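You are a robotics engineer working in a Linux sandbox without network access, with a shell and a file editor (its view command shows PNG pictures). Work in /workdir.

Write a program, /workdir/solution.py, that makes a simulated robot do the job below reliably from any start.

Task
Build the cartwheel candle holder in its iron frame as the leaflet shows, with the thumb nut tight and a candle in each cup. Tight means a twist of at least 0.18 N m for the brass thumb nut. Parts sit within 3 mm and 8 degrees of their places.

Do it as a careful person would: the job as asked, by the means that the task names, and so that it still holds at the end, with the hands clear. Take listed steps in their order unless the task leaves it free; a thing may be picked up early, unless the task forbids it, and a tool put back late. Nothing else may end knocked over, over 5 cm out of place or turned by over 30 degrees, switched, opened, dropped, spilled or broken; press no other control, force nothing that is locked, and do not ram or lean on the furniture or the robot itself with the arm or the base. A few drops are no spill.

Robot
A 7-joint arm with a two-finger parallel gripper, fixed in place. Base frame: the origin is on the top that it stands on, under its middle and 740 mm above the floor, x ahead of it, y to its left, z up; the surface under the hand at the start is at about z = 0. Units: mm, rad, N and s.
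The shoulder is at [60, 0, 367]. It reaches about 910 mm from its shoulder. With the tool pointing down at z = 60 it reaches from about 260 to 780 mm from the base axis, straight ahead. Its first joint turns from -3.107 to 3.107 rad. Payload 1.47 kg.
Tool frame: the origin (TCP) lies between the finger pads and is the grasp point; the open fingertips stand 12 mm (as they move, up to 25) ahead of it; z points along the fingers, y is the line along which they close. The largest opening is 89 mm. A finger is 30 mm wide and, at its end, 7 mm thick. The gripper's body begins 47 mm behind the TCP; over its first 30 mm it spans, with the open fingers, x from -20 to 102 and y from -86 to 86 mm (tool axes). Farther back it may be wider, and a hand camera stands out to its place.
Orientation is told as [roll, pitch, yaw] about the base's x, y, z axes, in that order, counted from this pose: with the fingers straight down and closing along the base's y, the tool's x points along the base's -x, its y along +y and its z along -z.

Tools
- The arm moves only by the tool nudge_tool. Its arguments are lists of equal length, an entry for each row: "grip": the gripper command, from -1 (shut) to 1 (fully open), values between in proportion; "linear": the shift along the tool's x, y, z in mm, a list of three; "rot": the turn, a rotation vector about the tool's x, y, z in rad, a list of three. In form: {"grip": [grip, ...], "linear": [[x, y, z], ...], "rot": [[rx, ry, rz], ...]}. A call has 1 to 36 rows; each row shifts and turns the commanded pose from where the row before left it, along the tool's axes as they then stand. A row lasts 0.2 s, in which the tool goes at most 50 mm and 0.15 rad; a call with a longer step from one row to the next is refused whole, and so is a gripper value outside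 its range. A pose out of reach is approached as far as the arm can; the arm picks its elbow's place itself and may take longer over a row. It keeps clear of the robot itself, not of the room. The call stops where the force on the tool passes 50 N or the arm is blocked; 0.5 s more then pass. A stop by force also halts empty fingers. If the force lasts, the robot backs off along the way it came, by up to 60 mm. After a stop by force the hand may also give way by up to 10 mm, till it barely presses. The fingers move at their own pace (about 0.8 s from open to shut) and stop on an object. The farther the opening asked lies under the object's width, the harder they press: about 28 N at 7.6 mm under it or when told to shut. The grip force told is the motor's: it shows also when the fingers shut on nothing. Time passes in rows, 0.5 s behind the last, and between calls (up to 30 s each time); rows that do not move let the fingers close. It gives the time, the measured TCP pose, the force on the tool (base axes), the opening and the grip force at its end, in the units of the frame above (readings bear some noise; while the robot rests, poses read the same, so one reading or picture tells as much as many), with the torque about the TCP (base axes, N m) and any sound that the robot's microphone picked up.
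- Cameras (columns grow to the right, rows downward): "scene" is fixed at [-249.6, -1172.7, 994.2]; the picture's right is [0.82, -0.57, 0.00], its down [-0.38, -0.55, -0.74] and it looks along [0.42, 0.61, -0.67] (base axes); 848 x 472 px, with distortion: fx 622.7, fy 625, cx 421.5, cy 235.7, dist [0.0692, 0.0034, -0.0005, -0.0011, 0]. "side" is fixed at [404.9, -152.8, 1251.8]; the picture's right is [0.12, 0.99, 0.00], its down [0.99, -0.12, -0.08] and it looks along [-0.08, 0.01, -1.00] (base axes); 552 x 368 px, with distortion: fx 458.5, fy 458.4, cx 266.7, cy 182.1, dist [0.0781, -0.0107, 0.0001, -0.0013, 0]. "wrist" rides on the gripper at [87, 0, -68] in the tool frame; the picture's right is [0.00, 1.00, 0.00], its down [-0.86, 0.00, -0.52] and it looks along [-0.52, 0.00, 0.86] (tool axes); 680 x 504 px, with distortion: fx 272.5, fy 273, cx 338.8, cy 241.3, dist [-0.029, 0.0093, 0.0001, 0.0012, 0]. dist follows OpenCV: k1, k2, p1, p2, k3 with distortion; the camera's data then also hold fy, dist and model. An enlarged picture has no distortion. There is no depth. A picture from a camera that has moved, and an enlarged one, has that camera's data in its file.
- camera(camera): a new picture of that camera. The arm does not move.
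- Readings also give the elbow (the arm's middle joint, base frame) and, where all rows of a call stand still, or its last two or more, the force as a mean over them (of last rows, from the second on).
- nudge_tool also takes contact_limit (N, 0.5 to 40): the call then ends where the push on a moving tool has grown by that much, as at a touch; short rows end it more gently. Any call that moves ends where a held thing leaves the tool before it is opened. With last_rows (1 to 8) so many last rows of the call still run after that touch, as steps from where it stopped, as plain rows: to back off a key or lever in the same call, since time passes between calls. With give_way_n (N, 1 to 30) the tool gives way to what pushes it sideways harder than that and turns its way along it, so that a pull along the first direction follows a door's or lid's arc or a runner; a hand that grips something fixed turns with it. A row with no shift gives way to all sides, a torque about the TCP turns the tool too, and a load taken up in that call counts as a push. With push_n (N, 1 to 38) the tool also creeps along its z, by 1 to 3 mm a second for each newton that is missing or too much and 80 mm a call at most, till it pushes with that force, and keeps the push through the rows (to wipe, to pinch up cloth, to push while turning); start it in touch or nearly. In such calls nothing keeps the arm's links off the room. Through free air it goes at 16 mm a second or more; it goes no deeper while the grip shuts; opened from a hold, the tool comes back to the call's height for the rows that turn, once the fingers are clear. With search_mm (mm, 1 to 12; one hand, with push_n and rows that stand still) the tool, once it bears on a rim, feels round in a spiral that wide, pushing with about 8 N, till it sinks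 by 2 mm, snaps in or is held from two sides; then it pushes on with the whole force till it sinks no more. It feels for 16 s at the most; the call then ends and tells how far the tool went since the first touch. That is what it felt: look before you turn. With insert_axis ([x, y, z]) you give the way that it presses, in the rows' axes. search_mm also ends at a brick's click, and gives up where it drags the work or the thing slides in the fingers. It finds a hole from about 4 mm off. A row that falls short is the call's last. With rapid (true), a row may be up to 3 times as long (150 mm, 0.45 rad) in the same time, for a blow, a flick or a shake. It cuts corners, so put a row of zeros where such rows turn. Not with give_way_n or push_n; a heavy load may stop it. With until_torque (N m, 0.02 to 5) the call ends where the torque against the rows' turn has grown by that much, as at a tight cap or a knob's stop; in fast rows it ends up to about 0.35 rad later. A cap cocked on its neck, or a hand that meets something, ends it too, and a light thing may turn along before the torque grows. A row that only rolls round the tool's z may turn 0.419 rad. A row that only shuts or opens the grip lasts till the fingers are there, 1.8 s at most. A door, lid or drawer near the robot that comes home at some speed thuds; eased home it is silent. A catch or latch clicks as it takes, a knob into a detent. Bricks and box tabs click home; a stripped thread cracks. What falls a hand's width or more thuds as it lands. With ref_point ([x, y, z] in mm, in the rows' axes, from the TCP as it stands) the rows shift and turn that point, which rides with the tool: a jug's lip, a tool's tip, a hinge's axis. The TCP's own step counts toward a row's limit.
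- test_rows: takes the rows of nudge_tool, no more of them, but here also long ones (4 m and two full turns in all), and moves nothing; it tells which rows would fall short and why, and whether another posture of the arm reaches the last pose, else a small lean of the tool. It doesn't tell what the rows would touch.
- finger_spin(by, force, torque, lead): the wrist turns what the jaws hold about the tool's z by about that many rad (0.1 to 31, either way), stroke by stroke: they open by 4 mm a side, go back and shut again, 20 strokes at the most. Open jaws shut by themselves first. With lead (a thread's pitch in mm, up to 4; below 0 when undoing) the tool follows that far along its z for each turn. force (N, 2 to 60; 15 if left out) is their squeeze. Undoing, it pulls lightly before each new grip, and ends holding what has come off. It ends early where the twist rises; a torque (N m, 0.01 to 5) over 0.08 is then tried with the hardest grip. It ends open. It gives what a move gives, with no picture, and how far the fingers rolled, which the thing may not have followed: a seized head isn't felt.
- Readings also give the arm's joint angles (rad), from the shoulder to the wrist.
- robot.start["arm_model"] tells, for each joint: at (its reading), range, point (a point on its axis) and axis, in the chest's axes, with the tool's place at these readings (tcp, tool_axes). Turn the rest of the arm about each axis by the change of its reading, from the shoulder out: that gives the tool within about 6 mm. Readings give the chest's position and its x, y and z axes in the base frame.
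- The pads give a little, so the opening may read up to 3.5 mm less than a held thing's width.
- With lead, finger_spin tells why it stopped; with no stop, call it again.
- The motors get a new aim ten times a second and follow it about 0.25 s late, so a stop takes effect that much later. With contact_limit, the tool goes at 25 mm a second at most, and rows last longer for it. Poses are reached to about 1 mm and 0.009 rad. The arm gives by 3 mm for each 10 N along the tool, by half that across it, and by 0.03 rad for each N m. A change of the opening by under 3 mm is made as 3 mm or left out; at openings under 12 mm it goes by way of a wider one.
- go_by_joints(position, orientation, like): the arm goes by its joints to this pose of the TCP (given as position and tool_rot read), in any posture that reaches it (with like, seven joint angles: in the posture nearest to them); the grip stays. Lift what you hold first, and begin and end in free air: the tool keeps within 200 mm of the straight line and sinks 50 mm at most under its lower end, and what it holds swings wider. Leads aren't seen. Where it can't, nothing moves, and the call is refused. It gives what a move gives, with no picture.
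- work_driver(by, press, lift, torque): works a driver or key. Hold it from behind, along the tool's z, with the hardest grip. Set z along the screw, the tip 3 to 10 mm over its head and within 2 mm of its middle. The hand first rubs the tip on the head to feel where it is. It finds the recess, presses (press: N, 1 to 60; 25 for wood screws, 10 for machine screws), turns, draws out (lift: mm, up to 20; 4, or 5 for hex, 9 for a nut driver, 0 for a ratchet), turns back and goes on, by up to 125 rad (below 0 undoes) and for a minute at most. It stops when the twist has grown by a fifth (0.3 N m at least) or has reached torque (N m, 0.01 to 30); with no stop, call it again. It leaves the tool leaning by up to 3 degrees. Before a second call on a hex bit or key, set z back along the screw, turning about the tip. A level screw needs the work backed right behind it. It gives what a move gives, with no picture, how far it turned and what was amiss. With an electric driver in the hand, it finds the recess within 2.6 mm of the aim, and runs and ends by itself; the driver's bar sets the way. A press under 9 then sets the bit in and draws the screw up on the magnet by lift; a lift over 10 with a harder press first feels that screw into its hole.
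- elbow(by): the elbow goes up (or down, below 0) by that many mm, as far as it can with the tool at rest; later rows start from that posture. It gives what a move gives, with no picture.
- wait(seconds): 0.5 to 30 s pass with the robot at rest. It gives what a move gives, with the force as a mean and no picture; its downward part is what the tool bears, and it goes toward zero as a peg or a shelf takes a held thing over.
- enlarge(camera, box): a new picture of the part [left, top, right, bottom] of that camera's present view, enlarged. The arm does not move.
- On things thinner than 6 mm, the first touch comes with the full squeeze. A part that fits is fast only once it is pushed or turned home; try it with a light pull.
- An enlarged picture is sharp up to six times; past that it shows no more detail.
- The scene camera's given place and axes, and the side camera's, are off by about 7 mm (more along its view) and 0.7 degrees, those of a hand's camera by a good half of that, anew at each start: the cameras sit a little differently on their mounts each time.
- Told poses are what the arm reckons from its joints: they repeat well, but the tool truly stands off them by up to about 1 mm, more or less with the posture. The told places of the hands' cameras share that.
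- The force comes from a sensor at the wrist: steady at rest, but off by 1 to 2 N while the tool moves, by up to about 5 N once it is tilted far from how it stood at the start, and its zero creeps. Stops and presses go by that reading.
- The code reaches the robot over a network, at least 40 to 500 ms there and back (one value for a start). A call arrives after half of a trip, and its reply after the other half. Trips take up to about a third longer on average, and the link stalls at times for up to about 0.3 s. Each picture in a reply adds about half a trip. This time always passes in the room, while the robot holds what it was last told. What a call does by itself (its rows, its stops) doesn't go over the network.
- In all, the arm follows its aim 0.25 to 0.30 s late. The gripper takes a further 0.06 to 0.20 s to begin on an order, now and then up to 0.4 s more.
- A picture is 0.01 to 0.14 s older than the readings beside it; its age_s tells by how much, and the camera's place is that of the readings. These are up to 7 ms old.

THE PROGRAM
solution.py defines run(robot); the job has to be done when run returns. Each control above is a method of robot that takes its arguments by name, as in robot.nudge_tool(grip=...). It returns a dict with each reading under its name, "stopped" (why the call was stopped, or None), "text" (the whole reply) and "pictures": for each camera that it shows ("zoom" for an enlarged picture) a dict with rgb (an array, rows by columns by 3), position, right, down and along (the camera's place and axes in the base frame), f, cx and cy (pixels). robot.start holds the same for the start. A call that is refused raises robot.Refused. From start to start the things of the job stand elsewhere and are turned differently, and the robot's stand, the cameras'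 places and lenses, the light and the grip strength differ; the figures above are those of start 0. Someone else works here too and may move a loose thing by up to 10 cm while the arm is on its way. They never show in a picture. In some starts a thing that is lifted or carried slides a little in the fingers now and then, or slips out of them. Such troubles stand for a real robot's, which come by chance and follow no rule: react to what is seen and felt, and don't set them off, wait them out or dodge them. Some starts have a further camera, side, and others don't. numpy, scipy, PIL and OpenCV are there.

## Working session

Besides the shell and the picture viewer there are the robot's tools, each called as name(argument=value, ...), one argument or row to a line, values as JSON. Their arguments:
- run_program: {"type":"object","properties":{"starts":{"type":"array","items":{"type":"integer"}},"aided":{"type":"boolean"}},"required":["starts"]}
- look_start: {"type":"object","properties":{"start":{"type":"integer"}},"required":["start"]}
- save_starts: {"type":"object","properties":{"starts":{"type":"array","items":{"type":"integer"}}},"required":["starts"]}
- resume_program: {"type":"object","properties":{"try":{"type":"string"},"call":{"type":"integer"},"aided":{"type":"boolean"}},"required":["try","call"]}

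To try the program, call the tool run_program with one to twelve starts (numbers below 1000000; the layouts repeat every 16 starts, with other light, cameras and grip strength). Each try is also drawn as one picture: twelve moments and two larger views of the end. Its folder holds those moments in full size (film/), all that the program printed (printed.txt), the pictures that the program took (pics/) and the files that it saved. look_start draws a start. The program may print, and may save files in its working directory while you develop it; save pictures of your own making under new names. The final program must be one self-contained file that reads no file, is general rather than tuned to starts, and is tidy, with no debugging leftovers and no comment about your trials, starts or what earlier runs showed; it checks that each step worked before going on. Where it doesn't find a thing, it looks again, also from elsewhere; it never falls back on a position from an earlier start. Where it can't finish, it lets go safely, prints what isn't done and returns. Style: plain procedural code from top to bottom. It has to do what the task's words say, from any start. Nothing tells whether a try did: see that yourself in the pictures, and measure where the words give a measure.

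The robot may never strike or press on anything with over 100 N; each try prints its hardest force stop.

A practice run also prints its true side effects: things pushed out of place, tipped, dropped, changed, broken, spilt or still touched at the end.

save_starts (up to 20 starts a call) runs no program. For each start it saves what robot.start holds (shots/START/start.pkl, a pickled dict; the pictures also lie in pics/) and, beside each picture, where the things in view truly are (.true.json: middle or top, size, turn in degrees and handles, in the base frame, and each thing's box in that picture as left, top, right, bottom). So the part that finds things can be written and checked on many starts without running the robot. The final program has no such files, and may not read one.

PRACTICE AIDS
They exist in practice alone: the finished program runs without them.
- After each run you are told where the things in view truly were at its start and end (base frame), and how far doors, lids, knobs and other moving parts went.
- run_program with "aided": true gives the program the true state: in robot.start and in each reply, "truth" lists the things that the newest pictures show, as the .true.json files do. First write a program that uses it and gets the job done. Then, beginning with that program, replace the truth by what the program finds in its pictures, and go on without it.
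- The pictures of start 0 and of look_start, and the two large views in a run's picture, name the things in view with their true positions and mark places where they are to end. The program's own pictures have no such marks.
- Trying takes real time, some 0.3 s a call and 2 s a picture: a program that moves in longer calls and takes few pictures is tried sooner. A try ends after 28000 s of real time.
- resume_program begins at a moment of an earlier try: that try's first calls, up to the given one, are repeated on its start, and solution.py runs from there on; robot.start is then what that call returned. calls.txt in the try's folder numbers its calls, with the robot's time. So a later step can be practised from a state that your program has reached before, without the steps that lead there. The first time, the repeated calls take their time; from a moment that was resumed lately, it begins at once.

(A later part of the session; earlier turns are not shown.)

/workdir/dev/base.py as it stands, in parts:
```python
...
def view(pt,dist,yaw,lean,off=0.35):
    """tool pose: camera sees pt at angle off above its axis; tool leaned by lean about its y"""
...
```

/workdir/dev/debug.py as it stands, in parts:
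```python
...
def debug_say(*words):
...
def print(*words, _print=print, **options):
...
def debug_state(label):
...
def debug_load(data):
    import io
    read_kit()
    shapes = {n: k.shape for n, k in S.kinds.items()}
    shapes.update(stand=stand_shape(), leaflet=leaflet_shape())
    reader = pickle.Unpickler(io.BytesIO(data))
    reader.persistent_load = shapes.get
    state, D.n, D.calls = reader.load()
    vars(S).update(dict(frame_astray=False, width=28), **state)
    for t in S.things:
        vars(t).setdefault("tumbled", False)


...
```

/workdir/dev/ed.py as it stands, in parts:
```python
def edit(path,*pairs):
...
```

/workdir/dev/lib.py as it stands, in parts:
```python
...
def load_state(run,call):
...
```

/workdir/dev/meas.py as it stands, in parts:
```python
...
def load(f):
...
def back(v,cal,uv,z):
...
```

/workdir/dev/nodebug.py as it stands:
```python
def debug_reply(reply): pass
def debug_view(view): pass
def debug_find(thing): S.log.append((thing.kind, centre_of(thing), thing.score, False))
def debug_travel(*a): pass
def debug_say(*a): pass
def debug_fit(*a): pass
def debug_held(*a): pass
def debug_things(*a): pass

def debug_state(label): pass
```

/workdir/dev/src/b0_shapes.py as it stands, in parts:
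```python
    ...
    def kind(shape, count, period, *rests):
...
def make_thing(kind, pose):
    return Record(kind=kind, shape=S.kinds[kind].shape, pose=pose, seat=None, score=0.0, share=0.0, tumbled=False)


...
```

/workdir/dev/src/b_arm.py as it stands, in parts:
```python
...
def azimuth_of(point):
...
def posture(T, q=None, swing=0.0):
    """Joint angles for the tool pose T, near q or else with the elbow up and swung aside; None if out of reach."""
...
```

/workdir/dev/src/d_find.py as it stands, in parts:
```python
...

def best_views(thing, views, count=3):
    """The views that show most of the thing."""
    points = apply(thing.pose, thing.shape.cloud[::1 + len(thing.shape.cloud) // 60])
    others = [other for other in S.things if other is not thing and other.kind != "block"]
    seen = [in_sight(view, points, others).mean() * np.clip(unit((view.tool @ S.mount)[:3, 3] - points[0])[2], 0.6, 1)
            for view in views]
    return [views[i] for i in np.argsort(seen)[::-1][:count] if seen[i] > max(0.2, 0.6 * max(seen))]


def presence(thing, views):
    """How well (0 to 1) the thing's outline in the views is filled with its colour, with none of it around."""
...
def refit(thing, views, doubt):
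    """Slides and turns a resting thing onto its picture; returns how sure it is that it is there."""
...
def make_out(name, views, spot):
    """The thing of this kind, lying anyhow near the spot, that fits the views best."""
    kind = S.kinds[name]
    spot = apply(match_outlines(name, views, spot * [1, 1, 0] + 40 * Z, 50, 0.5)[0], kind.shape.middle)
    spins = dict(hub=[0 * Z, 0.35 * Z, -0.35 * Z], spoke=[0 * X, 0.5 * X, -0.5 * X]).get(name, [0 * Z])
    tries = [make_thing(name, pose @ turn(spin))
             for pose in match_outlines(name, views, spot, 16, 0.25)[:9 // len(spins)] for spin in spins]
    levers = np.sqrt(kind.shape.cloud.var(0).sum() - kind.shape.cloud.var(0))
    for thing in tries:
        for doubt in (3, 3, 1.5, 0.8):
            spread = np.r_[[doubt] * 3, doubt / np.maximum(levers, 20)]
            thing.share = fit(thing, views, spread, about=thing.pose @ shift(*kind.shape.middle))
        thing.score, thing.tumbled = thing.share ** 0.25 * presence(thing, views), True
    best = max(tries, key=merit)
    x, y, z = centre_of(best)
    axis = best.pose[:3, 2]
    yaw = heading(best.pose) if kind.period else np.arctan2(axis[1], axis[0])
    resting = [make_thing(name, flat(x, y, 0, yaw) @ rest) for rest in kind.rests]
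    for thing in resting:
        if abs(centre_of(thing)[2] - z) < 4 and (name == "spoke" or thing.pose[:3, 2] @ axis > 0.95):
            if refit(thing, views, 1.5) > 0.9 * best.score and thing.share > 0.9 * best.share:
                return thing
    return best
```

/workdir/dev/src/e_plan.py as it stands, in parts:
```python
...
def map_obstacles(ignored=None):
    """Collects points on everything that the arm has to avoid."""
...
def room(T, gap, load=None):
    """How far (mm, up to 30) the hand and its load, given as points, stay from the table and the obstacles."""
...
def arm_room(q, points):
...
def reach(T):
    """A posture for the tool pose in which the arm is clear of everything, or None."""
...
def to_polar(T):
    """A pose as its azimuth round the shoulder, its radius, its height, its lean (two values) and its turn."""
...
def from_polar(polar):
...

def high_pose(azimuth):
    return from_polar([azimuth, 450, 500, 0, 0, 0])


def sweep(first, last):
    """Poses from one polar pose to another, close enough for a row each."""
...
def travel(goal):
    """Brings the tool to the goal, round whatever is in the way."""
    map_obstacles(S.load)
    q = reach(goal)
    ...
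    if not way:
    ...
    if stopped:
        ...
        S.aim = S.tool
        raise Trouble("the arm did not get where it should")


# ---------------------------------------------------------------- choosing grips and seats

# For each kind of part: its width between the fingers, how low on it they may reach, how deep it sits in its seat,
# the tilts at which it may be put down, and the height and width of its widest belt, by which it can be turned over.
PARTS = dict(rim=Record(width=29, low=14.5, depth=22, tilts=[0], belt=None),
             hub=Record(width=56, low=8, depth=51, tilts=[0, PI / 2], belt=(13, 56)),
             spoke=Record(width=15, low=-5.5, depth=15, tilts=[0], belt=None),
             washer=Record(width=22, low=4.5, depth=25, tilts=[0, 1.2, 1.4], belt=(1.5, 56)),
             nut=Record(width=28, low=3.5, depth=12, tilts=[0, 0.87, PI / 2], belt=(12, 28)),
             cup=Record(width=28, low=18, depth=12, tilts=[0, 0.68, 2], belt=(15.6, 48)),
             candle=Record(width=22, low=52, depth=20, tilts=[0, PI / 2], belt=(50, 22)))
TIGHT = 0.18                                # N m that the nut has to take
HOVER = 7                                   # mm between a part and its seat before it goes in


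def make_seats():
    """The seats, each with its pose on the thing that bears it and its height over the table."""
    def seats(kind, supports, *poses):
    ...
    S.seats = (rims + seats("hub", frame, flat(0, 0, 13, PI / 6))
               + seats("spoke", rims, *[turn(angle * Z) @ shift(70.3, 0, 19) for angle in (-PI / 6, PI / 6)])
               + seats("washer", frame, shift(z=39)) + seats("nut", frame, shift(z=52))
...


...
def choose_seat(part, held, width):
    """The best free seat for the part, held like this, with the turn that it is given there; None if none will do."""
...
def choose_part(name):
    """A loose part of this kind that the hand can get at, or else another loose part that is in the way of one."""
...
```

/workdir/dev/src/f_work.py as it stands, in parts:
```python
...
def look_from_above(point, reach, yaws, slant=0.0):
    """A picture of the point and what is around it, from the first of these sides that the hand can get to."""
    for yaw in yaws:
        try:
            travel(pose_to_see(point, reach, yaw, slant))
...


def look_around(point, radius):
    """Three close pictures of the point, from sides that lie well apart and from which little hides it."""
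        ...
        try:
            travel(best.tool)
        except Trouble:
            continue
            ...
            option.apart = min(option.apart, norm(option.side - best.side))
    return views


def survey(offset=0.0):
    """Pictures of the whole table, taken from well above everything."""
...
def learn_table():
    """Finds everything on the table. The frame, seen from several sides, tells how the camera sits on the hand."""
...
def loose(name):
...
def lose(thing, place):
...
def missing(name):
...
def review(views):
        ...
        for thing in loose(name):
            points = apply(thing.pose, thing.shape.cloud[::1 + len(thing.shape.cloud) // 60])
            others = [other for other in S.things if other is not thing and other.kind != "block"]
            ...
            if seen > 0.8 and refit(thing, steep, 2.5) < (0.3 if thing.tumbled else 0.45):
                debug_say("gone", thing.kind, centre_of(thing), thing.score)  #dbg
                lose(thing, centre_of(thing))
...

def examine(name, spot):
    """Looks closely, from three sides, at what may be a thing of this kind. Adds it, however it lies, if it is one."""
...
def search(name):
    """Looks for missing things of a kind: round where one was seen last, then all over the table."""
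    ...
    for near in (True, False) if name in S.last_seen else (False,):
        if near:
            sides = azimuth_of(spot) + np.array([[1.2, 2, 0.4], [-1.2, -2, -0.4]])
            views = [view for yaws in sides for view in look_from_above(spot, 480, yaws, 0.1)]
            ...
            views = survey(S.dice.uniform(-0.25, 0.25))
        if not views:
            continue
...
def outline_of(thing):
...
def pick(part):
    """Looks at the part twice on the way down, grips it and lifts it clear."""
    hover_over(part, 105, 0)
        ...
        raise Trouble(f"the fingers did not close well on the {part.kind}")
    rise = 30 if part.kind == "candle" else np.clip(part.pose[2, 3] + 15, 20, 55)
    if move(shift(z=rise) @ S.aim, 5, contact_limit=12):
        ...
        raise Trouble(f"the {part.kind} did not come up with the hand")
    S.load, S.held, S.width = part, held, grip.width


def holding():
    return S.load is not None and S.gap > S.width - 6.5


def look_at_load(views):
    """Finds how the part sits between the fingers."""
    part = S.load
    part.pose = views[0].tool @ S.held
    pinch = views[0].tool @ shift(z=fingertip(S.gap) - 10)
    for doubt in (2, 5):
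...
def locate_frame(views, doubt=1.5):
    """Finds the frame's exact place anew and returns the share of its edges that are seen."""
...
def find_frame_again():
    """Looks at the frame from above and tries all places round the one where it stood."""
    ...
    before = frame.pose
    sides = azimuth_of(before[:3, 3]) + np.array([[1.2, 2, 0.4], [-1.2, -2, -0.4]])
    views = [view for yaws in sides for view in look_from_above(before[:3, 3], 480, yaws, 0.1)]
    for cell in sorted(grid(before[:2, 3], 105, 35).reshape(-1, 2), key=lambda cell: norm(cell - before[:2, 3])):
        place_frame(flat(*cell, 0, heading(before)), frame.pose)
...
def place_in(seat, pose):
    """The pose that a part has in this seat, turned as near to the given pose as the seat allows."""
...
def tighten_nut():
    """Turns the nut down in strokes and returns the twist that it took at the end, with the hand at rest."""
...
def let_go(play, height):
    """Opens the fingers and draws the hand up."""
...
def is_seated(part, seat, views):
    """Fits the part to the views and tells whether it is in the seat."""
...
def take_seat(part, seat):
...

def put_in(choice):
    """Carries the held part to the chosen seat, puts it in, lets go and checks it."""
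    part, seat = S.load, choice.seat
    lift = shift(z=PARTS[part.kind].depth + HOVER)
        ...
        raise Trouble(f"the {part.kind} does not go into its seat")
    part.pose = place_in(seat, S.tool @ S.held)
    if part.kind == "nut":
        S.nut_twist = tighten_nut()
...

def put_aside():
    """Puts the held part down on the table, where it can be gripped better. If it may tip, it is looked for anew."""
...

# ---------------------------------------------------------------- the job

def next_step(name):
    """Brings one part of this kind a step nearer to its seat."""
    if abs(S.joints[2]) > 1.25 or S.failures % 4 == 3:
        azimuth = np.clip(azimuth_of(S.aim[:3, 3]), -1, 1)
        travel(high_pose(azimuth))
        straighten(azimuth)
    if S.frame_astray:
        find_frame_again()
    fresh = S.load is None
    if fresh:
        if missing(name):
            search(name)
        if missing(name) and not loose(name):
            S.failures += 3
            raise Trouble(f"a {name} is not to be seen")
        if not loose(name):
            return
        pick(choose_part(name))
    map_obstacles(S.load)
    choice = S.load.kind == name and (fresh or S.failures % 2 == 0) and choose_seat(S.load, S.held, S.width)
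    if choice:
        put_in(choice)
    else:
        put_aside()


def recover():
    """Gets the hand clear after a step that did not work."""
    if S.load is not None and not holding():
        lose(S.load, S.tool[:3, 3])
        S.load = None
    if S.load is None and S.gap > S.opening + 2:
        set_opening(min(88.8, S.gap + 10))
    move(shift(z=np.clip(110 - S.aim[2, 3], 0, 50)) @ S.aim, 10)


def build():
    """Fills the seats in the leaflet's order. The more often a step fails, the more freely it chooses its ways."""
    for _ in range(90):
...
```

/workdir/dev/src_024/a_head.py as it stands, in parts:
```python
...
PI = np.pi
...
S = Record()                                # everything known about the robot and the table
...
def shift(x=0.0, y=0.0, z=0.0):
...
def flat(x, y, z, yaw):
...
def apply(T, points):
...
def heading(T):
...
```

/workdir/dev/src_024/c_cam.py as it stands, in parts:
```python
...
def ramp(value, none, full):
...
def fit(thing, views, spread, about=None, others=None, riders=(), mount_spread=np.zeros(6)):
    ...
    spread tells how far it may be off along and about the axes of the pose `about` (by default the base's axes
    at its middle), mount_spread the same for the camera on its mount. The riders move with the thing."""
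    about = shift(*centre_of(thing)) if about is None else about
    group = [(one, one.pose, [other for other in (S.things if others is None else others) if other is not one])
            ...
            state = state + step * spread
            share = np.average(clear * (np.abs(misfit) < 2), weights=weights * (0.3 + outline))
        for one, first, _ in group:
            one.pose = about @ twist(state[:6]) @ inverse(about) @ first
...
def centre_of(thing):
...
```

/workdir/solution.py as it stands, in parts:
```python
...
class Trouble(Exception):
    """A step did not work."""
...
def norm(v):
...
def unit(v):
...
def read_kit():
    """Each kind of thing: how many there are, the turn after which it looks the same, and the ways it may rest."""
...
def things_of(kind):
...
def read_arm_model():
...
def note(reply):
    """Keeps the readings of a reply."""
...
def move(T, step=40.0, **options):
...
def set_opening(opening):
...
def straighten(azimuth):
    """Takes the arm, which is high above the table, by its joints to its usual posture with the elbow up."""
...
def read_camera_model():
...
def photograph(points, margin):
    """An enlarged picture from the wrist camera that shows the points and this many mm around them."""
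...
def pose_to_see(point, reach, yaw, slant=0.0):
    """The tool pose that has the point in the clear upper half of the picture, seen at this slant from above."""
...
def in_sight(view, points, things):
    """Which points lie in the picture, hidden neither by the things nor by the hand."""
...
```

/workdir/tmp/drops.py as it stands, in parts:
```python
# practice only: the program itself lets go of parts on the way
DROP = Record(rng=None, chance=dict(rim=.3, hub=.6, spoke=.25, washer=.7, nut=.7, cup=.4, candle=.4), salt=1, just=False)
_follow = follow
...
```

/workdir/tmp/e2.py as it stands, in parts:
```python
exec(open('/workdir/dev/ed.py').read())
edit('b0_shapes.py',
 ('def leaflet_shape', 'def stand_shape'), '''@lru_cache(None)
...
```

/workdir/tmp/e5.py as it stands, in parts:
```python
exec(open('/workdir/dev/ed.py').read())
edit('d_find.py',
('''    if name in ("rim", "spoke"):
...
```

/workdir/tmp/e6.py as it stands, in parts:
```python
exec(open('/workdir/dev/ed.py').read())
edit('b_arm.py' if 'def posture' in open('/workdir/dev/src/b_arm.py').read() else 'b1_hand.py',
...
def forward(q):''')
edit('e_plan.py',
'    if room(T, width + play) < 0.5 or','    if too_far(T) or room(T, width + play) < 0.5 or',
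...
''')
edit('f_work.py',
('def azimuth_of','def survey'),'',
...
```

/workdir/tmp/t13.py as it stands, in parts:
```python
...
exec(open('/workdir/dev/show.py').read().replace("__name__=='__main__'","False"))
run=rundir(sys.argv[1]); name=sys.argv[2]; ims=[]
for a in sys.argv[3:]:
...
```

```bash
cd /workdir; export OMP_NUM_THREADS=1 OPENBLAS_NUM_THREADS=1; cat > tmp/e7.py <<'E'
exec(open('/workdir/dev/ed.py').read())
edit('e_plan.py','shift(70.3, 0, 19)','shift(70, 0, 19)')
edit('c_cam.py',
'''            share = np.average(clear * (np.abs(misfit) < 2), weights=weights * (0.3 + outline))
''','''            hits = clear * (np.abs(misfit) < 2)
            share, thing.evidence = np.average(hits, weights=weights * (0.3 + outline)), (hits - 0.25) @ weights
''',
'''at its middle), mount_spread the same for the camera on its mount. The riders move with the thing."""''',
'''at its middle), mount_spread the same for the camera on its mount. The riders move with the thing.
    The thing's evidence grows with each of its edges that is seen and falls with each that is not."""''')
edit('b0_shapes.py','score=0.0, share=0.0, tumbled','score=0.0, share=0.0, evidence=0.0, tumbled')
edit('d_find.py',
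('''    best = max(tries, key=merit)
    x, y, z''',None),'''
    def belief(thing):
        sunk = -apply(thing.pose, kind.shape.cloud)[:, 2].min()
        debug_say("      try", centre_of(thing), thing.pose[:3, 2], thing.score, thing.share, thing.evidence, sunk)  #dbg
        return thing.evidence * thing.score * ramp(sunk, 6, 2.5) * (1 if thing.tumbled else 1.15)
    best = max(tries, key=belief)
    axis = best.pose[:3, 2]
    for rest in kind.rests:
        yaw = heading(best.pose) if kind.period else np.arctan2(axis[1], axis[0])
        tries.append(make_thing(name, flat(*centre_of(best)[:2], 0, yaw) @ rest))
        refit(tries[-1], views, 2)
    return max(tries, key=belief)
''')
E
python3 tmp/e7.py; sed -i 's/^run=rundir/import os\nif os.environ.get("V"): debug_say=lambda *a: print(*[np.round(x,2) if isinstance(x,float) else x for x in a])\nrun=rundir/' tmp/t13.py; V=1 python3 tmp/t13.py 030_start8 washer 101,146,261 | tail -11; V=1 python3 tmp/t13.py 030_start10 washer 94,136,487 | tail -11;  python3 tmp/t13.py 030_start9 washer 90,348,392 97,374,366; python3 tmp/t13.py 030_start11 washer 94,452,113;  python3 tmp/t13.py 026_start4 nut 88,606,20 95,500,92 102,470,190
```

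```text
      try [145.7  261.19   6.97] [-0. -0.  1.] 0.9 0.87 188.74 -0.4
      try [145.74 261.15   6.97] [-0. -0.  1.] 0.9 0.87 189.13 -0.4
      try [145.71 261.16   6.97] [-0. -0.  1.] 0.9 0.87 188.1 -0.4
      try [145.76 261.17   6.97] [-0. -0.  1.] 0.9 0.87 190.52 -0.4
      try [145.7  261.17   6.97] [-0. -0.  1.] 0.9 0.87 188.51 -0.39
      try [145.76 261.2    6.98] [-0. -0.  1.] 0.9 0.87 188.62 -0.4
      try [145.71 261.2    6.98] [-0. -0.  1.] 0.9 0.87 189.39 -0.4
      try [145.74 261.21   6.98] [-0. -0.  1.] 0.9 0.87 190.63 -0.4
      try [145.75 261.16  -3.06] [ 0.  0. -1.] 0.9 0.89 153.51 9.59
      try [145.69 260.93   6.5 ] [0. 0. 1.] 0.86 0.73 148.98 -0.0
101 [145.74 261.21   6.98] [-0. -0.  1.] [-0.22 -0.98 -0.  ] 0.9 0.87 True 12
      try [135.6  487.18   6.33] [0. 0. 1.] 0.74 0.58 95.13 0.32
      try [135.65 487.17   6.34] [0. 0. 1.] 0.74 0.57 94.55 0.32
      try [135.66 487.19   6.33] [0. 0. 1.] 0.73 0.57 93.08 0.32
      try [135.65 487.15   6.33] [0. 0. 1.] 0.74 0.59 99.47 0.32
      try [135.64 487.2    6.33] [0. 0. 1.] 0.74 0.57 94.45 0.32
      try [135.61 487.2    6.33] [0. 0. 1.] 0.74 0.58 97.47 0.32
      try [135.62 487.15   6.33] [0. 0. 1.] 0.74 0.58 95.12 0.32
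      try [135.61 487.16   6.33] [0. 0. 1.] 0.74 0.58 98.08 0.32
      try [135.61 487.14  -3.69] [-0.01 -0.   -1.  ] 0.74 0.59 78.64 10.25
      try [135.6  487.14   6.5 ] [0. 0. 1.] 0.74 0.58 97.79 -0.0
94 [135.6  487.14   6.5 ] [0. 0. 1.] [0.84 0.55 0.  ] 0.74 0.58 False 9
90 [348.68 391.9    7.07] [-0.  0.  1.] [-0.34  0.94 -0.01] 0.83 0.9 True 8
97 [374.39 366.32   7.4 ] [0. 0. 1.] [-0.34  0.94 -0.  ] 0.83 0.71 True 11
94 [451.92 113.54   6.5 ] [0. 0. 1.] [ 0.04 -1.    0.  ] 0.88 0.69 False 9
88 [606.88  22.16  14.86] [ 0.08 -0.99  0.08] [ 0.16 -0.06 -0.99] 0.76 0.62 True 12
95 [501.05  92.71  14.66] [-0.87 -0.5   0.06] [-0.06 -0.01 -1.  ] 0.81 0.68 True 11
102 [470.16 190.    12.86] [0.   0.01 1.  ] [ 0.83 -0.55  0.  ] 0.79 0.61 True 10
```

```bash
cd /workdir; export OMP_NUM_THREADS=1 OPENBLAS_NUM_THREADS=1; grep -a -B6 -A3 "did not come up" runs/030_start9/log.txt | cut -c1-170; grep -a -B3 -A1 "did not close" runs/030_start8/log.txt | cut -c1-150; cat > tmp/t14.py <<'E'
exec(open('/workdir/dev/lib.py').read())
load_state('030_start11',354)
print(S.aim[:3,3],to_polar(S.aim),S.joints,S.gap,S.opening)
map_obstacles()
goal=high_pose(np.clip(azimuth_of(S.aim[:3,3]),-1,1)); q=reach(goal); gap=max(S.gap,S.opening)
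print(q,room(S.aim,gap),room(goal,gap),arm_room(S.joints,S.tall))
first,last=to_polar(S.aim),to_polar(goal); last[5]+=2*PI*np.rint((first[5]-last[5]+S.joints[6]-q[6])/(2*PI)); print(first,last)
qq=S.joints
for T in sweep(first,last):
    qq=posture(T,qq); print(round(room(T,gap)),None if qq is None else (round(arm_room(qq,S.tall)),qq))
    if qq is None: break
E
python3 tmp/t14.py | head -24
```

```text
 176.2 c69 p23 cpu53    fit far rim [254.64  -4.76  13.  ] yaw 1.55 score 0.84 p 23
 176.2 c69 p23 cpu54 grip rim [254.64  -4.76  13.  ] cost 1.59 play 18 [ 0.03  0.2  -0.13]
 178.7 c70 p23 cpu54    travel 1 to [258.18  20.8   87.13] off [-0.08  0.3  -0.13] 0.01 q [ 0.1  -0.08 -0.    3.02  0.06  0.4   0.06] is [-0.69 -0.12  0.87  3.01  0.31  0
 178.7 c71 p24 cpu54    fit near rim [254.21  -4.77  13.  ] yaw 1.55 score 0.85 p 24
 183.3 c74 p24 cpu54 gap 28.1 off [0.27 0.2  0.67] share 0.87
 184.7 c75 p24 cpu54    stopped: stopped in row 4: the held thing left the tool; the commanded pose is now the measured one
 184.7 c75 p24 cpu54 PRINT Trying again, because the rim did not come up with the hand.
 191.8 c77 p24 cpu55    travel 20 to [245.6  -29.19 395.21] off [-0.1   0.09 -0.01] 0.0 q [-1.56 -1.38  0.48  2.54  0.62  2.04 -2.41] is [-0.16 -1.09 -0.12  2.63  0.06  1
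 198.1 c79 p25 cpu55    travel 26 to [244.06  19.05 395.21] off [ 0.24  0.15 -0.31] 0.0 q [ 0.33 -1.1   0.    2.63 -0.17  1.6   1.54] is [-0.24 -1.18  0.3   2.63  0.13  1
 208.5 c86 p29 cpu70 examined rim [254.1  -2.7  13. ] axis [0. 0. 1.] 0.83 0.89
 387.8 c167 p47 cpu102    travel 1 to [645.12 172.14  72.11] off [0.18 0.86 0.39] 0.0 q [ 0.29  0.83  0.    1.6  -0.    0.71  0.55] is [-0.11  0.91  0
 387.8 c168 p48 cpu102    fit near spoke [644.59 172.07   7.5 ] yaw 2.88 score 0.89 p 48
 392.3 c171 p48 cpu102 gap 4.1 off [-0.49  0.53  0.09] share 0.85
 392.3 c171 p48 cpu102 PRINT Trying again, because the fingers did not close well on the spoke.
 399.2 c173 p48 cpu102    travel 22 to [642.46 142.34 397.51] off [-0.26 -0.94  0.49] 0.0 q [ 0.18  0.39  0.    1.34  0.16  1.36 -1.34] is [-0.58  0.6
[375.77 111.53 182.42] [  0.34 334.89 182.42  -0.17  -0.45   2.81] [ 0.32 -0.07  0.49  2.77  1.86 -0.33  2.02] 12.0 12
[ 0.34 -0.07 -0.    1.62  0.    1.59 -0.  ] 30.0 30.0 323.3535304325107
[  0.34 334.89 182.42  -0.17  -0.45   2.81] [  0.34 450.   500.     0.    -0.     6.28]
30 (324, array([ 0.26, -0.07,  0.49,  2.66,  2.17, -0.35,  1.52]))
30 (324, array([ 0.21, -0.07,  0.47,  2.57,  2.4 , -0.38,  1.1 ]))
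30 (323, array([ 0.16, -0.08,  0.47,  2.5 ,  2.57, -0.41,  0.76]))
30 (321, array([ 0.12, -0.08,  0.46,  2.45,  2.68, -0.46,  0.48]))
30 (317, array([ 0.09, -0.08,  0.45,  2.4 ,  2.77, -0.5 ,  0.25]))
30 (315, array([ 0.07, -0.07,  0.45,  2.35,  2.83, -0.55,  0.04]))
30 (314, array([ 0.05, -0.06,  0.45,  2.3 ,  2.87, -0.59, -0.14]))
30 (315, array([ 0.04, -0.06,  0.44,  2.25,  2.91, -0.64, -0.31]))
30 (316, array([ 0.03, -0.04,  0.44,  2.2 ,  2.93, -0.69, -0.47]))
30 (318, array([ 0.02, -0.03,  0.44,  2.16,  2.95, -0.74, -0.62]))
30 None
```

```bash
cd /workdir; cat > tmp/e8.py <<'E'
exec(open('/workdir/dev/ed.py').read())
edit('e_plan.py',
'''def high_pose(azimuth):
    return from_polar([azimuth, 450, 500, 0, 0, 0])''','''def high_pose(azimuth, spin=0.0):
    return from_polar([azimuth, 450, 500, 0, 0, spin])''',
'''        raise Trouble("the arm did not get where it should")
''','''        raise Trouble("the arm did not get where it should")


def gets_to(goal):
    try:
        travel(goal)
    except Trouble:
        return False
    return True


def unwind():
    """Lifts the hand well above everything and gives the arm its usual posture."""
    azimuth = np.clip(azimuth_of(S.aim[:, 3]), -1, 1)
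    if any(gets_to(high_pose(azimuth, spin)) for spin in (0, 1.5, -1.5, PI)):
        straighten(azimuth)
''')
edit('d_find.py',
('def best_views','    return [views[i]'),'''def visible_share(thing, view):
    points = apply(thing.pose, thing.shape.cloud[::1 + len(thing.shape.cloud) // 60])
    return in_sight(view, points, [other for other in S.things if other is not thing and other.kind != "block"]).mean()


def steepness(thing, view):
    return unit((view.tool @ S.mount)[:3, 3] - centre_of(thing))[2]


def best_views(thing, views, count=3):
    """The views that show most of the thing."""
    seen = [visible_share(thing, view) * max(0.6, steepness(thing, view)) for view in views]
''')
edit('f_work.py',
('''    for yaw in yaws:
        try:''','def look_around'),'''    if any(gets_to(pose_to_see(point, reach, yaw, slant)) for yaw in yaws):
        return [photograph(point, 0.55 * reach)]
    return []


def look_from_two_sides(point):
    sides = azimuth_of(point) + np.array([[1.2, 2, 0.4], [-1.2, -2, -0.4]])
    return [view for yaws in sides for view in look_from_above(point, 480, yaws, 0.1)]


''',
('''        try:
            travel(best.tool)''','    return views'),'''        if gets_to(best.tool):
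            views.append(photograph(point, radius + 50))
            for option in options:
                option.apart = min(option.apart, norm(option.side - best.side))
''',
('''            points = apply(thing.pose, thing.shape.cloud[::1''','''                debug_say("gone"'''),
'''            steep = [view for view in views if steepness(thing, view) > 0.6]
            seen = any(visible_share(thing, view) > 0.8 for view in steep)
            if seen and refit(thing, steep, 2.5) < (0.3 if thing.tumbled else 0.45):
''',
('''        if near:
            sides =''','        if not views:'),'''        views = look_from_two_sides(spot) if near else survey(S.dice.uniform(-0.25, 0.25))
''',
('''    sides = azimuth_of(before[:3, 3])''','    for cell in sorted'),'''    views = look_from_two_sides(before[:3, 3])
''',
'''    """Looks at the part twice on the way down, grips it and lifts it clear."""''',
'''    """Looks at the part twice on the way down, grips it and lifts it clear. Returns False if the stud holds it back."""''',
('''    rise = 30 if part.kind''','def holding'),'''    S.load, S.held, S.width = part, held, grip.width
    rise = 30 if part.kind == "candle" else np.clip(part.pose[2, 3] + 15, 20, 55)
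    if not move(shift(z=rise) @ S.aim, 5, contact_limit=12):
        return True
    if part.kind == "nut" and holding() and norm((part.pose - things_of("frame")[0].pose)[:2, 3]) < 4:
        return False
    S.load = None
    lose(part, centre_of(part))
    raise Trouble(f"the {part.kind} did not come up with the hand")


''',
('''def put_in(choice):''','''    part, seat = S.load'''),'''def put_in(choice):
    """Carries the held part to the chosen seat and puts it in."""
''',
('''    part.pose = place_in(seat, S.tool @ S.held)
    if part.kind == "nut":''','def put_aside'),'''

def leave_in(seat):
    """Tightens the held part if it is the nut, lets go of it and checks that it sits in the seat."""
    part = S.load
    part.pose = place_in(seat, S.tool @ S.held)
    twist = tighten_nut() if part.kind == "nut" else 0
    let_go(9, 65)
    views = [photograph(outline_of(part), 40)]
    locate_frame(views)
    seated = is_seated(part, seat, views)
    if part.kind == "nut":
        print(f"The nut took a twist of {twist:.2f} N m.")
        seated = twist > TIGHT and (seated or part.pose[2, 3] < seat.height + 4)
    if not seated:
        lose(part, centre_of(part))
        raise Trouble(f"the {part.kind} does not sit right")
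    take_seat(part, seat)


''',
('# ---------------------------------------------------------------- the job',None),'''# ---------------------------------------------------------------- the job

def inspect():
    """Looks the wheel over. A seat whose part has left it counts as empty again."""
    views = look_around(things_of("frame")[0].pose[:3, 3] + 40 * Z, 160)
    if len(views) < 2 or locate_frame(views) < 0.35:
        S.frame_astray = len(views) > 1
        return
    for seat in S.seats[::-1]:
        part = seat.part
        if part is None or part.kind == "nut" or max(visible_share(part, view) for view in views) < 0.35:
            continue
        pose, there = part.pose, presence(part, views) > 0.45
        if is_seated(part, seat, views):
            take_seat(part, seat)
            continue
        part.pose, seat.part = pose, None
        lose(part, centre_of(part))
        if there:
            examine(part.kind, centre_of(part))
        if there and missing(part.kind):
            S.things.append(part)
            seat.part = part
    S.troubled = False


def next_step(name):
    """Brings one part of this kind a step nearer to its seat."""
    fresh = S.load is None
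    if S.failures % 4 == 3 or fresh and (S.failures > 1 or abs(S.joints[2]) > 1.25 or abs(S.joints[4]) > 1.8):
        unwind()
    if S.frame_astray:
        find_frame_again()
    if fresh and missing(name):
        search(name)
        if missing(name) and not loose(name):
            S.failures += 3
            raise Trouble(f"a {name} is not to be seen")
    if fresh and loose(name) and not pick(choose_part(name)):
        leave_in(next(seat for seat in S.seats if seat.kind == "nut"))
    if S.load is None:
        return
    map_obstacles(S.load)
    choice = S.load.kind == name and (fresh or S.failures % 2 == 0) and choose_seat(S.load, S.held, S.width)
    if choice:
        put_in(choice)
        leave_in(choice.seat)
    else:
        put_aside()


def recover():
    """Gets the hand clear after a step that did not work."""
    S.troubled = True
    if S.load is not None and not holding():
        lose(S.load, S.tool[:3, 3])
        S.load = None
    if S.load is None and S.gap > S.opening + 2:
        set_opening(min(88.8, S.gap + 10))
    move(shift(z=np.clip(110 - S.aim[2, 3], 0, 50)) @ S.aim, 10)


def empty_seats():
    return [seat.kind for seat in S.seats if seat.part is None]


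def build():
    """Fills the seats in the leaflet's order. The more often a step fails, the more freely it chooses its ways.

    The wheel is looked over at the end and, if there was trouble, before the washer locks the spokes in."""
    for _ in range(100):
        empty = empty_seats()
        if not empty or S.failures > 14:
            return
        debug_state(empty[0])  #dbg
        S.whim = 0.4 * max(0, S.failures - 1)
        try:
            next_step(empty[0])
        except (Trouble, S.robot.Refused) as trouble:
            print(f"Trying again, because {trouble}.")
            recover()
        left = empty_seats()
        S.failures = 0 if len(left) < len(empty) else S.failures + 1
        doubtful = S.troubled and (S.failures % 5 == 4 or not S.failures and left[:1] == ["washer"])
        if S.load is None and (doubtful or not left):
            inspect()


def stop_safely():
    """Puts down whatever the hand still holds and takes the hand up."""
    try:
        if holding():
            put_aside()
    except Trouble:
        move(shift(z=-S.aim[2, 3]) @ S.aim, 5, contact_limit=3)
        let_go(18, 65)
    S.load = None
    if S.aim[2, 3] < 250:
        unwind()


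def run(robot):
    S.robot, S.dice, S.load, S.last_seen = robot, np.random.default_rng(0), None, {}
    S.whim, S.failures, S.troubled, S.frame_astray = 0, 0, False, False
    note(robot.start)
    S.aim, S.opening = S.tool, 88.8
    read_arm_model()
    read_camera_model()
    read_kit()
    try:
        learn_table()
    except Trouble as trouble:
        print(f"Nothing is built, because {trouble}.")
        return
    make_seats()
    build()
    stop_safely()
    left = empty_seats()
    if left:
        print("Not done:", ", ".join(f"{left.count(name)} x {name}" for name in PARTS if name in left), "still to be fitted.")
    else:
        print("The candle holder is built, with the nut tight and a candle in each cup.")
''')
E
python3 tmp/e8.py; sed -i 's/dict(frame_astray=False, width=28)/dict(frame_astray=False, width=28, troubled=False)/; s/vars(t).setdefault("tumbled", False)/vars(t).setdefault("tumbled", False); vars(t).setdefault("evidence", 0)/' dev/debug.py; sed -i 's/salt=1/salt=2/; s/dict(rim=.3, hub=.6, spoke=.25, washer=.7, nut=.7, cup=.4, candle=.4)/dict(rim=.15, hub=.3, spoke=.15, washer=.6, nut=.6, cup=.5, candle=.5)/' tmp/drops.py; python3 dev/build.py dev tmp/drops.py; cat > dev/names.py <<'E'
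"""Names that solution.py uses but never defines, and ones that it defines but never uses."""
import ast,builtins,re
text=open('/workdir/solution.py').read(); tree=ast.parse(text)
stored={n.id for n in ast.walk(tree) if isinstance(n,ast.Name) and isinstance(n.ctx,ast.Store)}|{n.name for n in ast.walk(tree) if isinstance(n,(ast.FunctionDef,ast.ClassDef,ast.ExceptHandler))}|{n.arg for n in ast.walk(tree) if isinstance(n,ast.arg)}|{(a.asname or a.name) for n in ast.walk(tree) if isinstance(n,(ast.Import,ast.ImportFrom)) for a in n.names}
used={n.id for n in ast.walk(tree) if isinstance(n,ast.Name) and isinstance(n.ctx,ast.Load)}
print('undefined',used-stored-set(dir(builtins))); print('unused',stored-used-{None,'run','_'})
import symtable
top=symtable.symtable(text,'s','exec'); G={s.get_name() for s in top.get_symbols() if s.is_assigned() or s.is_imported() or s.is_namespace()}|set(dir(builtins))
def walk(t):
    for s in t.get_symbols():
        if s.is_global() and s.get_name() not in G: print('unbound',t.get_name(),s.get_name())
    for c in t.get_children(): walk(c)
walk(top)
E
python3 dev/names.py
```

```text
1866 lines
undefined set()
unused {'debug_overlay', 'debug_load'}
```

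run_program(
  starts=[12,13,14,15],
)

```text
start 12: the program ran to its end; ended at 1376 s after 572 calls; force stops 0; side effects: none; picture: runs/031_start12/film.png
truly, at the start (base frame, mm): iron wheel frame middle [345.0, -191.0, 32.0], turned 2.0 degrees; curved rim piece middle [264.0, 50.0, 13.0], turned 88.0 degrees; brass candle cup middle [382.0, -417.0, 28.0], turned -101.0 degrees; beeswax candle middle [451.0, -430.0, 56.0], turned -101.0 degrees; curved rim piece middle [631.0, 161.0, 13.0], turned -178.0 degrees; brass candle cup middle [11.0, -411.0, 18.0], turned 109.0 degrees; beeswax candle middle [436.0, -508.0, 56.0], turned -101.0 degrees; curved rim piece middle [300.0, 150.0, 13.0], turned 90.0 degrees; brass candle cup middle [318.0, -615.0, 17.0], turned 131.0 degrees; beeswax candle middle [421.0, -587.0, 56.0], turned -101.0 degrees; slotted wheel hub middle [217.0, 334.0, 13.0], turned 129.0 degrees; wheel spoke middle [224.0, -396.0, 8.0], turned 5.0 degrees; wheel spoke middle [215.0, -455.0, 8.0], turned 10.0 degrees; wheel spoke middle [75.0, -218.0, 8.0], turned -117.0 degrees; wheel spoke middle [215.0, -566.0, 8.0], turned 4.0 degrees; wheel spoke middle [319.0, -694.0, 8.0], turned -164.0 degrees
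truly, at the end (base frame, mm): iron wheel frame middle [345.0, -191.0, 32.0], turned 2.0 degrees; curved rim piece middle [291.0, -107.0, 26.0], turned 122.0 degrees; brass candle cup middle [382.0, -417.0, 28.0], turned -101.0 degrees; beeswax candle middle [451.0, -430.0, 56.0], turned -101.0 degrees; curved rim piece middle [299.0, -279.0, 26.0], turned -118.0 degrees; brass candle cup middle [11.0, -411.0, 18.0], turned 109.0 degrees; beeswax candle middle [436.0, -508.0, 56.0], turned -101.0 degrees; curved rim piece middle [444.0, -187.0, 26.0], turned 2.0 degrees; brass candle cup middle [318.0, -615.0, 17.0], turned 131.0 degrees; beeswax candle middle [421.0, -587.0, 56.0], turned -101.0 degrees; slotted wheel hub middle [345.0, -191.0, 26.0], turned 62.0 degrees; wheel spoke middle [285.0, -229.0, 32.0], turned 32.0 degrees; wheel spoke middle [404.0, -153.0, 32.0], turned 32.0 degrees; wheel spoke middle [348.0, -260.0, 32.0], turned -88.0 degrees; wheel spoke middle [408.0, -224.0, 32.0], turned 152.0 degrees; wheel spoke middle [283.0, -158.0, 32.0], turned -28.0 degrees
Trying again, because the arm was stopped on its way: dropped on purpose.
Trying again, because the arm was stopped on its way: dropped on purpose.
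Trying again, because the arm was stopped on its way: dropped on purpose.
Trying again, because the fingers did not close well on the spoke.
Trying again, because the fingers did not close well on the spoke.
Trying again, because the spoke does not go into its seat.
Trying again, because the spoke does not go into its seat.
Trying again, because there is no room to put the spoke down.
Trying again, because the spoke does not go into its seat.
Trying again, because there is no room to put the spoke down.
Trying again, because the arm was stopped on its way: dropped on purpose.
Trying again, because a nut is not to be seen.
Trying again, because the hand cannot get at a nut.
Trying again, because the hand cannot get at a nut.
Trying again, because the hand cannot get at a nut.
Trying again, because the hand cannot get at a nut.
Trying again, because the hand cannot get at a nut.
Trying again, because the hand cannot get at a nut.
Trying again, because the hand cannot get at a nut.
Trying again, because the hand cannot get at a nut.
Trying again, because the hand cannot get at a nut.
Trying again, because the hand cannot get at a nut.
Not done: 1 x nut, 3 x cup, 3 x candle still to be fitted.

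start 13: the program ran to its end; ended at 1473 s after 603 calls; force stops 0; side effects: none; picture: runs/031_start13/film.png
truly, at the start (base frame, mm): iron wheel frame middle [280.0, 153.0, 32.0], turned 47.0 degrees; curved rim piece middle [132.0, 292.0, 13.0], turned 135.0 degrees; brass candle cup middle [710.0, 42.0, 18.0], turned -133.0 degrees; beeswax candle middle [541.0, 67.0, 56.0], turned -45.0 degrees; curved rim piece middle [84.0, 340.0, 13.0], turned 135.0 degrees; brass candle cup middle [454.0, 46.0, 17.0], turned -84.0 degrees; beeswax candle middle [598.0, 11.0, 56.0], turned -45.0 degrees; curved rim piece middle [37.0, 400.0, 13.0], turned 134.0 degrees; brass candle cup middle [731.0, -104.0, 18.0], turned 12.0 degrees; beeswax candle middle [654.0, -46.0, 56.0], turned -45.0 degrees; slotted wheel hub middle [27.0, 555.0, 13.0], turned -78.0 degrees; wheel spoke middle [373.0, -77.0, 8.0], turned 15.0 degrees; wheel spoke middle [508.0, 185.0, 8.0], turned 139.0 degrees; wheel spoke middle [335.0, -318.0, 8.0], turned -172.0 degrees; wheel spoke middle [285.0, -144.0, 8.0], turned 146.0 degrees; wheel spoke middle [465.0, -158.0, 8.0], turned 156.0 degrees
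truly, at the end (base frame, mm): iron wheel frame middle [280.0, 152.0, 32.0], turned 47.0 degrees; curved rim piece middle [182.0, 174.0, 26.0], turned 167.0 degrees; brass candle cup middle [365.0, 244.0, 45.0], turned 46.0 degrees; beeswax candle middle [541.0, 67.0, 56.0], turned -45.0 degrees; curved rim piece middle [309.0, 57.0, 26.0], turned -73.0 degrees; brass candle cup middle [234.0, 230.0, 16.0], turned -38.0 degrees; beeswax candle middle [597.0, 11.0, 56.0], turned -45.0 degrees; curved rim piece middle [347.0, 225.0, 26.0], turned 47.0 degrees; brass candle cup middle [316.0, 32.0, 45.0], turned 138.0 degrees; beeswax candle middle [653.0, -46.0, 56.0], turned -45.0 degrees; slotted wheel hub middle [280.0, 152.0, 26.0], turned 167.0 degrees; wheel spoke middle [264.0, 84.0, 32.0], turned 77.0 degrees; wheel spoke middle [296.0, 221.0, 32.0], turned -103.0 degrees; wheel spoke middle [228.0, 199.0, 32.0], turned -42.0 degrees; wheel spoke middle [212.0, 131.0, 32.0], turned -163.0 degrees; wheel spoke middle [331.0, 104.0, 32.0], turned 137.0 degrees
Trying again, because the fingers did not close well on the spoke.
Trying again, because the arm was stopped on its way: dropped on purpose.
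Trying again, because the arm was stopped on its way: dropped on purpose.
The nut took a twist of 0.26 N m.
Trying again, because the arm was stopped on its way: dropped on purpose.
Trying again, because the arm was stopped on its way: dropped on purpose.
Trying again, because the arm was stopped on its way: dropped on purpose.
Trying again, because the hand cannot get at a cup.
Trying again, because the hand cannot get at a cup.
Trying again, because the hand cannot get at a cup.
Trying again, because the hand cannot get at a cup.
Trying again, because the hand cannot get at a cup.
Trying again, because the hand cannot get at a cup.
Trying again, because the hand cannot get at a cup.
Trying again, because the hand cannot get at a cup.
Trying again, because the hand cannot get at a cup.
Trying again, because the hand cannot get at a cup.
Trying again, because the hand cannot get at a cup.
Trying again, because the hand cannot get at a cup.
Trying again, because the hand cannot get at a cup.
Trying again, because the hand cannot get at a cup.
Not done: 1 x cup, 3 x candle still to be fitted.

start 14: the program ran to its end; ended at 1307 s after 544 calls; force stops 0; side effects: none; picture: runs/031_start14/film.png
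truly, at the start (base frame, mm): iron wheel frame middle [288.0, -220.0, 32.0], turned -2.0 degrees; curved rim piece middle [316.0, -6.0, 13.0], turned 93.0 degrees; brass candle cup middle [80.0, -464.0, 18.0], turned 154.0 degrees; beeswax candle middle [424.0, -454.0, 56.0], turned -89.0 degrees; curved rim piece middle [300.0, 81.0, 13.0], turned 90.0 degrees; brass candle cup middle [312.0, -511.0, 17.0], turned -80.0 degrees; beeswax candle middle [426.0, -534.0, 56.0], turned -89.0 degrees; curved rim piece middle [341.0, 184.0, 13.0], turned -87.0 degrees; brass candle cup middle [583.0, -604.0, 18.0], turned 5.0 degrees; beeswax candle middle [428.0, -614.0, 56.0], turned -89.0 degrees; slotted wheel hub middle [510.0, 291.0, 13.0], turned 178.0 degrees; wheel spoke middle [230.0, -405.0, 8.0], turned 0.0 degrees; wheel spoke middle [216.0, -452.0, 8.0], turned 6.0 degrees; wheel spoke middle [153.0, -541.0, 8.0], turned 80.0 degrees; wheel spoke middle [152.0, -630.0, 8.0], turned -178.0 degrees; wheel spoke middle [442.0, -723.0, 8.0], turned -177.0 degrees
truly, at the end (base frame, mm): iron wheel frame middle [288.0, -219.0, 32.0], turned -1.0 degrees; curved rim piece middle [388.0, -221.0, 26.0], turned -1.0 degrees; brass candle cup middle [415.0, -221.0, 45.0], turned -147.0 degrees; beeswax candle middle [424.0, -454.0, 56.0], turned -89.0 degrees; curved rim piece middle [240.0, -132.0, 26.0], turned 118.0 degrees; brass candle cup middle [336.0, -284.0, 31.0], turned 101.0 degrees; beeswax candle middle [426.0, -534.0, 56.0], turned -89.0 degrees; curved rim piece middle [236.0, -305.0, 26.0], turned -122.0 degrees; brass candle cup middle [221.0, -328.0, 45.0], turned -12.0 degrees; beeswax candle middle [428.0, -614.0, 56.0], turned -89.0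 degrees; slotted wheel hub middle [288.0, -219.0, 26.0], turned -122.0 degrees; wheel spoke middle [350.0, -186.0, 32.0], turned 29.0 degrees; wheel spoke middle [285.0, -290.0, 32.0], turned -92.0 degrees; wheel spoke middle [348.0, -255.0, 32.0], turned 149.0 degrees; wheel spoke middle [290.0, -150.0, 32.0], turned 88.0 degrees; wheel spoke middle [226.0, -253.0, 32.0], turned -151.0 degrees
Trying again, because the arm was stopped on its way: dropped on purpose.
Trying again, because the hub is not between the fingers as it was.
Trying again, because the arm was stopped on its way: dropped on purpose.
Trying again, because the arm was stopped on its way: dropped on purpose.
The nut took a twist of 0.29 N m.
Trying again, because the arm was stopped on its way: dropped on purpose.
Trying again, because the hand cannot get at a cup.
Trying again, because the hand cannot get at a cup.
Trying again, because the hand cannot get at a cup.
Trying again, because the hand cannot get at a cup.
Trying again, because the hand cannot get at a cup.
Trying again, because the hand cannot get at a cup.
Trying again, because the hand cannot get at a cup.
Trying again, because the hand cannot get at a cup.
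Trying again, because the hand cannot get at a cup.
Trying again, because the hand cannot get at a cup.
Trying again, because the hand cannot get at a cup.
Trying again, because the hand cannot get at a cup.
Trying again, because the hand cannot get at a cup.
Trying again, because the hand cannot get at a cup.
Trying again, because the hand cannot get at a cup.
Not done: 1 x cup, 3 x candle still to be fitted.

start 15: the program ran to its end; ended at 1083 s after 428 calls; force stops 0; side effects: none; picture: runs/031_start15/film.png
truly, at the start (base frame, mm): iron wheel frame middle [260.0, -200.0, 32.0], turned 0.0 degrees; curved rim piece middle [287.0, 3.0, 13.0], turned 89.0 degrees; brass candle cup middle [221.0, -599.0, 18.0], turned 132.0 degrees; beeswax candle middle [380.0, -435.0, 56.0], turned -90.0 degrees; curved rim piece middle [250.0, 81.0, 13.0], turned 90.0 degrees; brass candle cup middle [276.0, -781.0, 18.0], turned -121.0 degrees; beeswax candle middle [380.0, -515.0, 56.0], turned -90.0 degrees; curved rim piece middle [250.0, 149.0, 13.0], turned 90.0 degrees; brass candle cup middle [516.0, -494.0, 18.0], turned 112.0 degrees; beeswax candle middle [380.0, -595.0, 56.0], turned -90.0 degrees; slotted wheel hub middle [448.0, 213.0, 13.0], turned 98.0 degrees; wheel spoke middle [192.0, -414.0, 8.0], turned 178.0 degrees; wheel spoke middle [56.0, -301.0, 8.0], turned 90.0 degrees; wheel spoke middle [207.0, -511.0, 8.0], turned 7.0 degrees; wheel spoke middle [-32.0, -419.0, 8.0], turned -119.0 degrees; wheel spoke middle [42.0, -586.0, 8.0], turned -175.0 degrees
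truly, at the end (base frame, mm): iron wheel frame middle [260.0, -200.0, 32.0], turned 0.0 degrees; curved rim piece middle [211.0, -287.0, 26.0], turned -119.0 degrees; brass candle cup middle [221.0, -599.0, 18.0], turned 132.0 degrees; beeswax candle middle [380.0, -435.0, 56.0], turned -90.0 degrees; curved rim piece middle [210.0, -114.0, 26.0], turned 120.0 degrees; brass candle cup middle [276.0, -781.0, 18.0], turned -121.0 degrees; beeswax candle middle [380.0, -515.0, 56.0], turned -90.0 degrees; curved rim piece middle [360.0, -199.0, 26.0], turned 0.0 degrees; brass candle cup middle [516.0, -494.0, 18.0], turned 112.0 degrees; beeswax candle middle [380.0, -595.0, 56.0], turned -90.0 degrees; slotted wheel hub middle [260.0, -200.0, 26.0], turned 0.0 degrees; wheel spoke middle [321.0, -164.0, 32.0], turned -150.0 degrees; wheel spoke middle [260.0, -129.0, 32.0], turned 90.0 degrees; wheel spoke middle [261.0, -270.0, 32.0], turned -90.0 degrees; wheel spoke middle [199.0, -236.0, 32.0], turned 31.0 degrees; wheel spoke middle [321.0, -235.0, 32.0], turned -30.0 degrees
Trying again, because the arm was stopped on its way: dropped on purpose.
Trying again, because the arm was stopped on its way: dropped on purpose.
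Trying again, because the hand cannot get at a nut.
Trying again, because the hand cannot get at a nut.
Trying again, because the hand cannot get at a nut.
Trying again, because the hand cannot get at a nut.
Trying again, because the hand cannot get at a nut.
Trying again, because the hand cannot get at a nut.
Trying again, because the hand cannot get at a nut.
Trying again, because the hand cannot get at a nut.
Trying again, because the hand cannot get at a nut.
Trying again, because the hand cannot get at a nut.
Trying again, because the hand cannot get at a nut.
Trying again, because the hand cannot get at a nut.
Trying again, because the hand cannot get at a nut.
Trying again, because the hand cannot get at a nut.
Trying again, because the hand cannot get at a nut.
Not done: 1 x nut, 3 x cup, 3 x candle still to be fitted.
```

```bash
cd /workdir; cat > dev/s.sh <<'E'
#!/bin/bash
/workdir/dev/sum.sh $1 | sed 's/\[c[0-9]* p[0-9]* arm was stopped on its way: dropped on purpose.\]//g; s/{[^}]*}//g; s/([0-2],-\?[0-2])//g; s/\b[a-z][a-z][a-z]:0 //g; s/arm was stopped on its way: stopped in row/SLIP?/g; s/\[c[0-9]* p[0-9]* The [^]]*\]//g' | cut -c1-${2:-420}
E
chmod +x dev/s.sh; dev/s.sh 031
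```

```text
== 031_start12
rim:1 rim:1 
<DROP c80 p24 rim>  rim:1 
<DROP c120 p36 hub>  hub:2 spo:1 spo:1 
<DROP c208 p61 spoke>  [c226 p68 fingers did not close well on spoke.] [c247 p75 fingers did not close well on spoke.] [c291 p91 spoke does not go into its seat.] [c306 p99 spoke does not go into its seat.] [c307 p99 there is no room to put spoke down.] [c321 p107 spoke does not go into its seat.] [c325 p107 there is no room to put spoke down.] spo:4 spo:3 spo:3 spo:5F spo:0(3,2) was:1 
<DROP c472 p147 nut>  [c493 p157 a nut is not to be seen.] [c524 p170 hand cannot get at a nut.] [c528 p170 hand cannot get at a nut.] [c532 p170 hand cannot get at a nut.] [c536 p170 hand cannot get at a nut.] [c546 p173 hand cannot get at a nut.] [c550 p173 hand cannot get at a nut.] [c554 p173 hand cannot get at a nut.] [c558 p173 hand cannot get at a nut.] [c562 p173 hand cannot get at a nut.] [c572 p176 hand can
== 031_start13
rim:1 rim:2 rim:1 hub:3 spo:1 [c141 p41 fingers did not close well on spoke.] spo:1 spo:1 
<DROP c200 p60 spoke>  spo:5 spo:5F spo:1 
<DROP c306 p88 washer>  was:1 tw10=0.26 nut:1  
<DROP c425 p106 cup>  cup:5F  
<DROP c476 p119 cup>  cup:2 
<DROP c520 p132 cup>  [c531 p137 hand cannot get at a cup.] [c535 p137 hand cannot get at a cup.] [c539 p137 hand cannot get at a cup.] [c550 p140 hand cannot get at a cup.] [c554 p140 hand cannot get at a cup.] [c558 p140 hand cannot get at a cup.] [c562 p140 hand cannot get at a cup.] [c566 p140 hand cannot get at a cup.] [c577 p143 hand cannot get at a cup.] [c581 p143 hand cannot get at a cup.] [c585 p143 hand ca
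== 031_start14
rim:1 rim:1 rim:1 
<DROP c96 p29 hub>  [c118 p38 hub is not between fingers as it was.] hub:1 spo:1 spo:1 spo:3 spo:2 spo:1 
<DROP c248 p76 spoke>  spo:2 was:1 
<DROP c324 p98 nut>  tw10=0.29 nut:1  cup:1 
<DROP c443 p116 cup>  cup:1 [c473 p127 hand cannot get at a cup.] [c474 p127 hand cannot get at a cup.] [c478 p127 hand cannot get at a cup.] [c482 p127 hand cannot get at a cup.] [c492 p130 hand cannot get at a cup.] [c496 p130 hand cannot get at a cup.] [c500 p130 hand cannot get at a cup.] [c504 p130 hand cannot get at a cup.] [c508 p130 hand cannot get at a cup.] [c518 p133 hand cannot get at a cup.] [c522 p133 h
== 031_start15

<DROP c40 p14 rim>  rim:1 rim:1 
<DROP c99 p31 rim>  rim:1 hub:5 spo:5F spo:2 spo:4 spo:3 spo:2 spo:5F was:1 [c348 p92 hand cannot get at a nut.] [c349 p92 hand cannot get at a nut.] [c353 p92 hand cannot get at a nut.] [c357 p92 hand cannot get at a nut.] [c373 p95 hand cannot get at a nut.] [c377 p95 hand cannot get at a nut.] [c381 p95 hand cannot get at a nut.] [c385 p95 hand cannot get at a nut.] [c389 p95 hand cannot get at a nut.] [c402 p98 h
```

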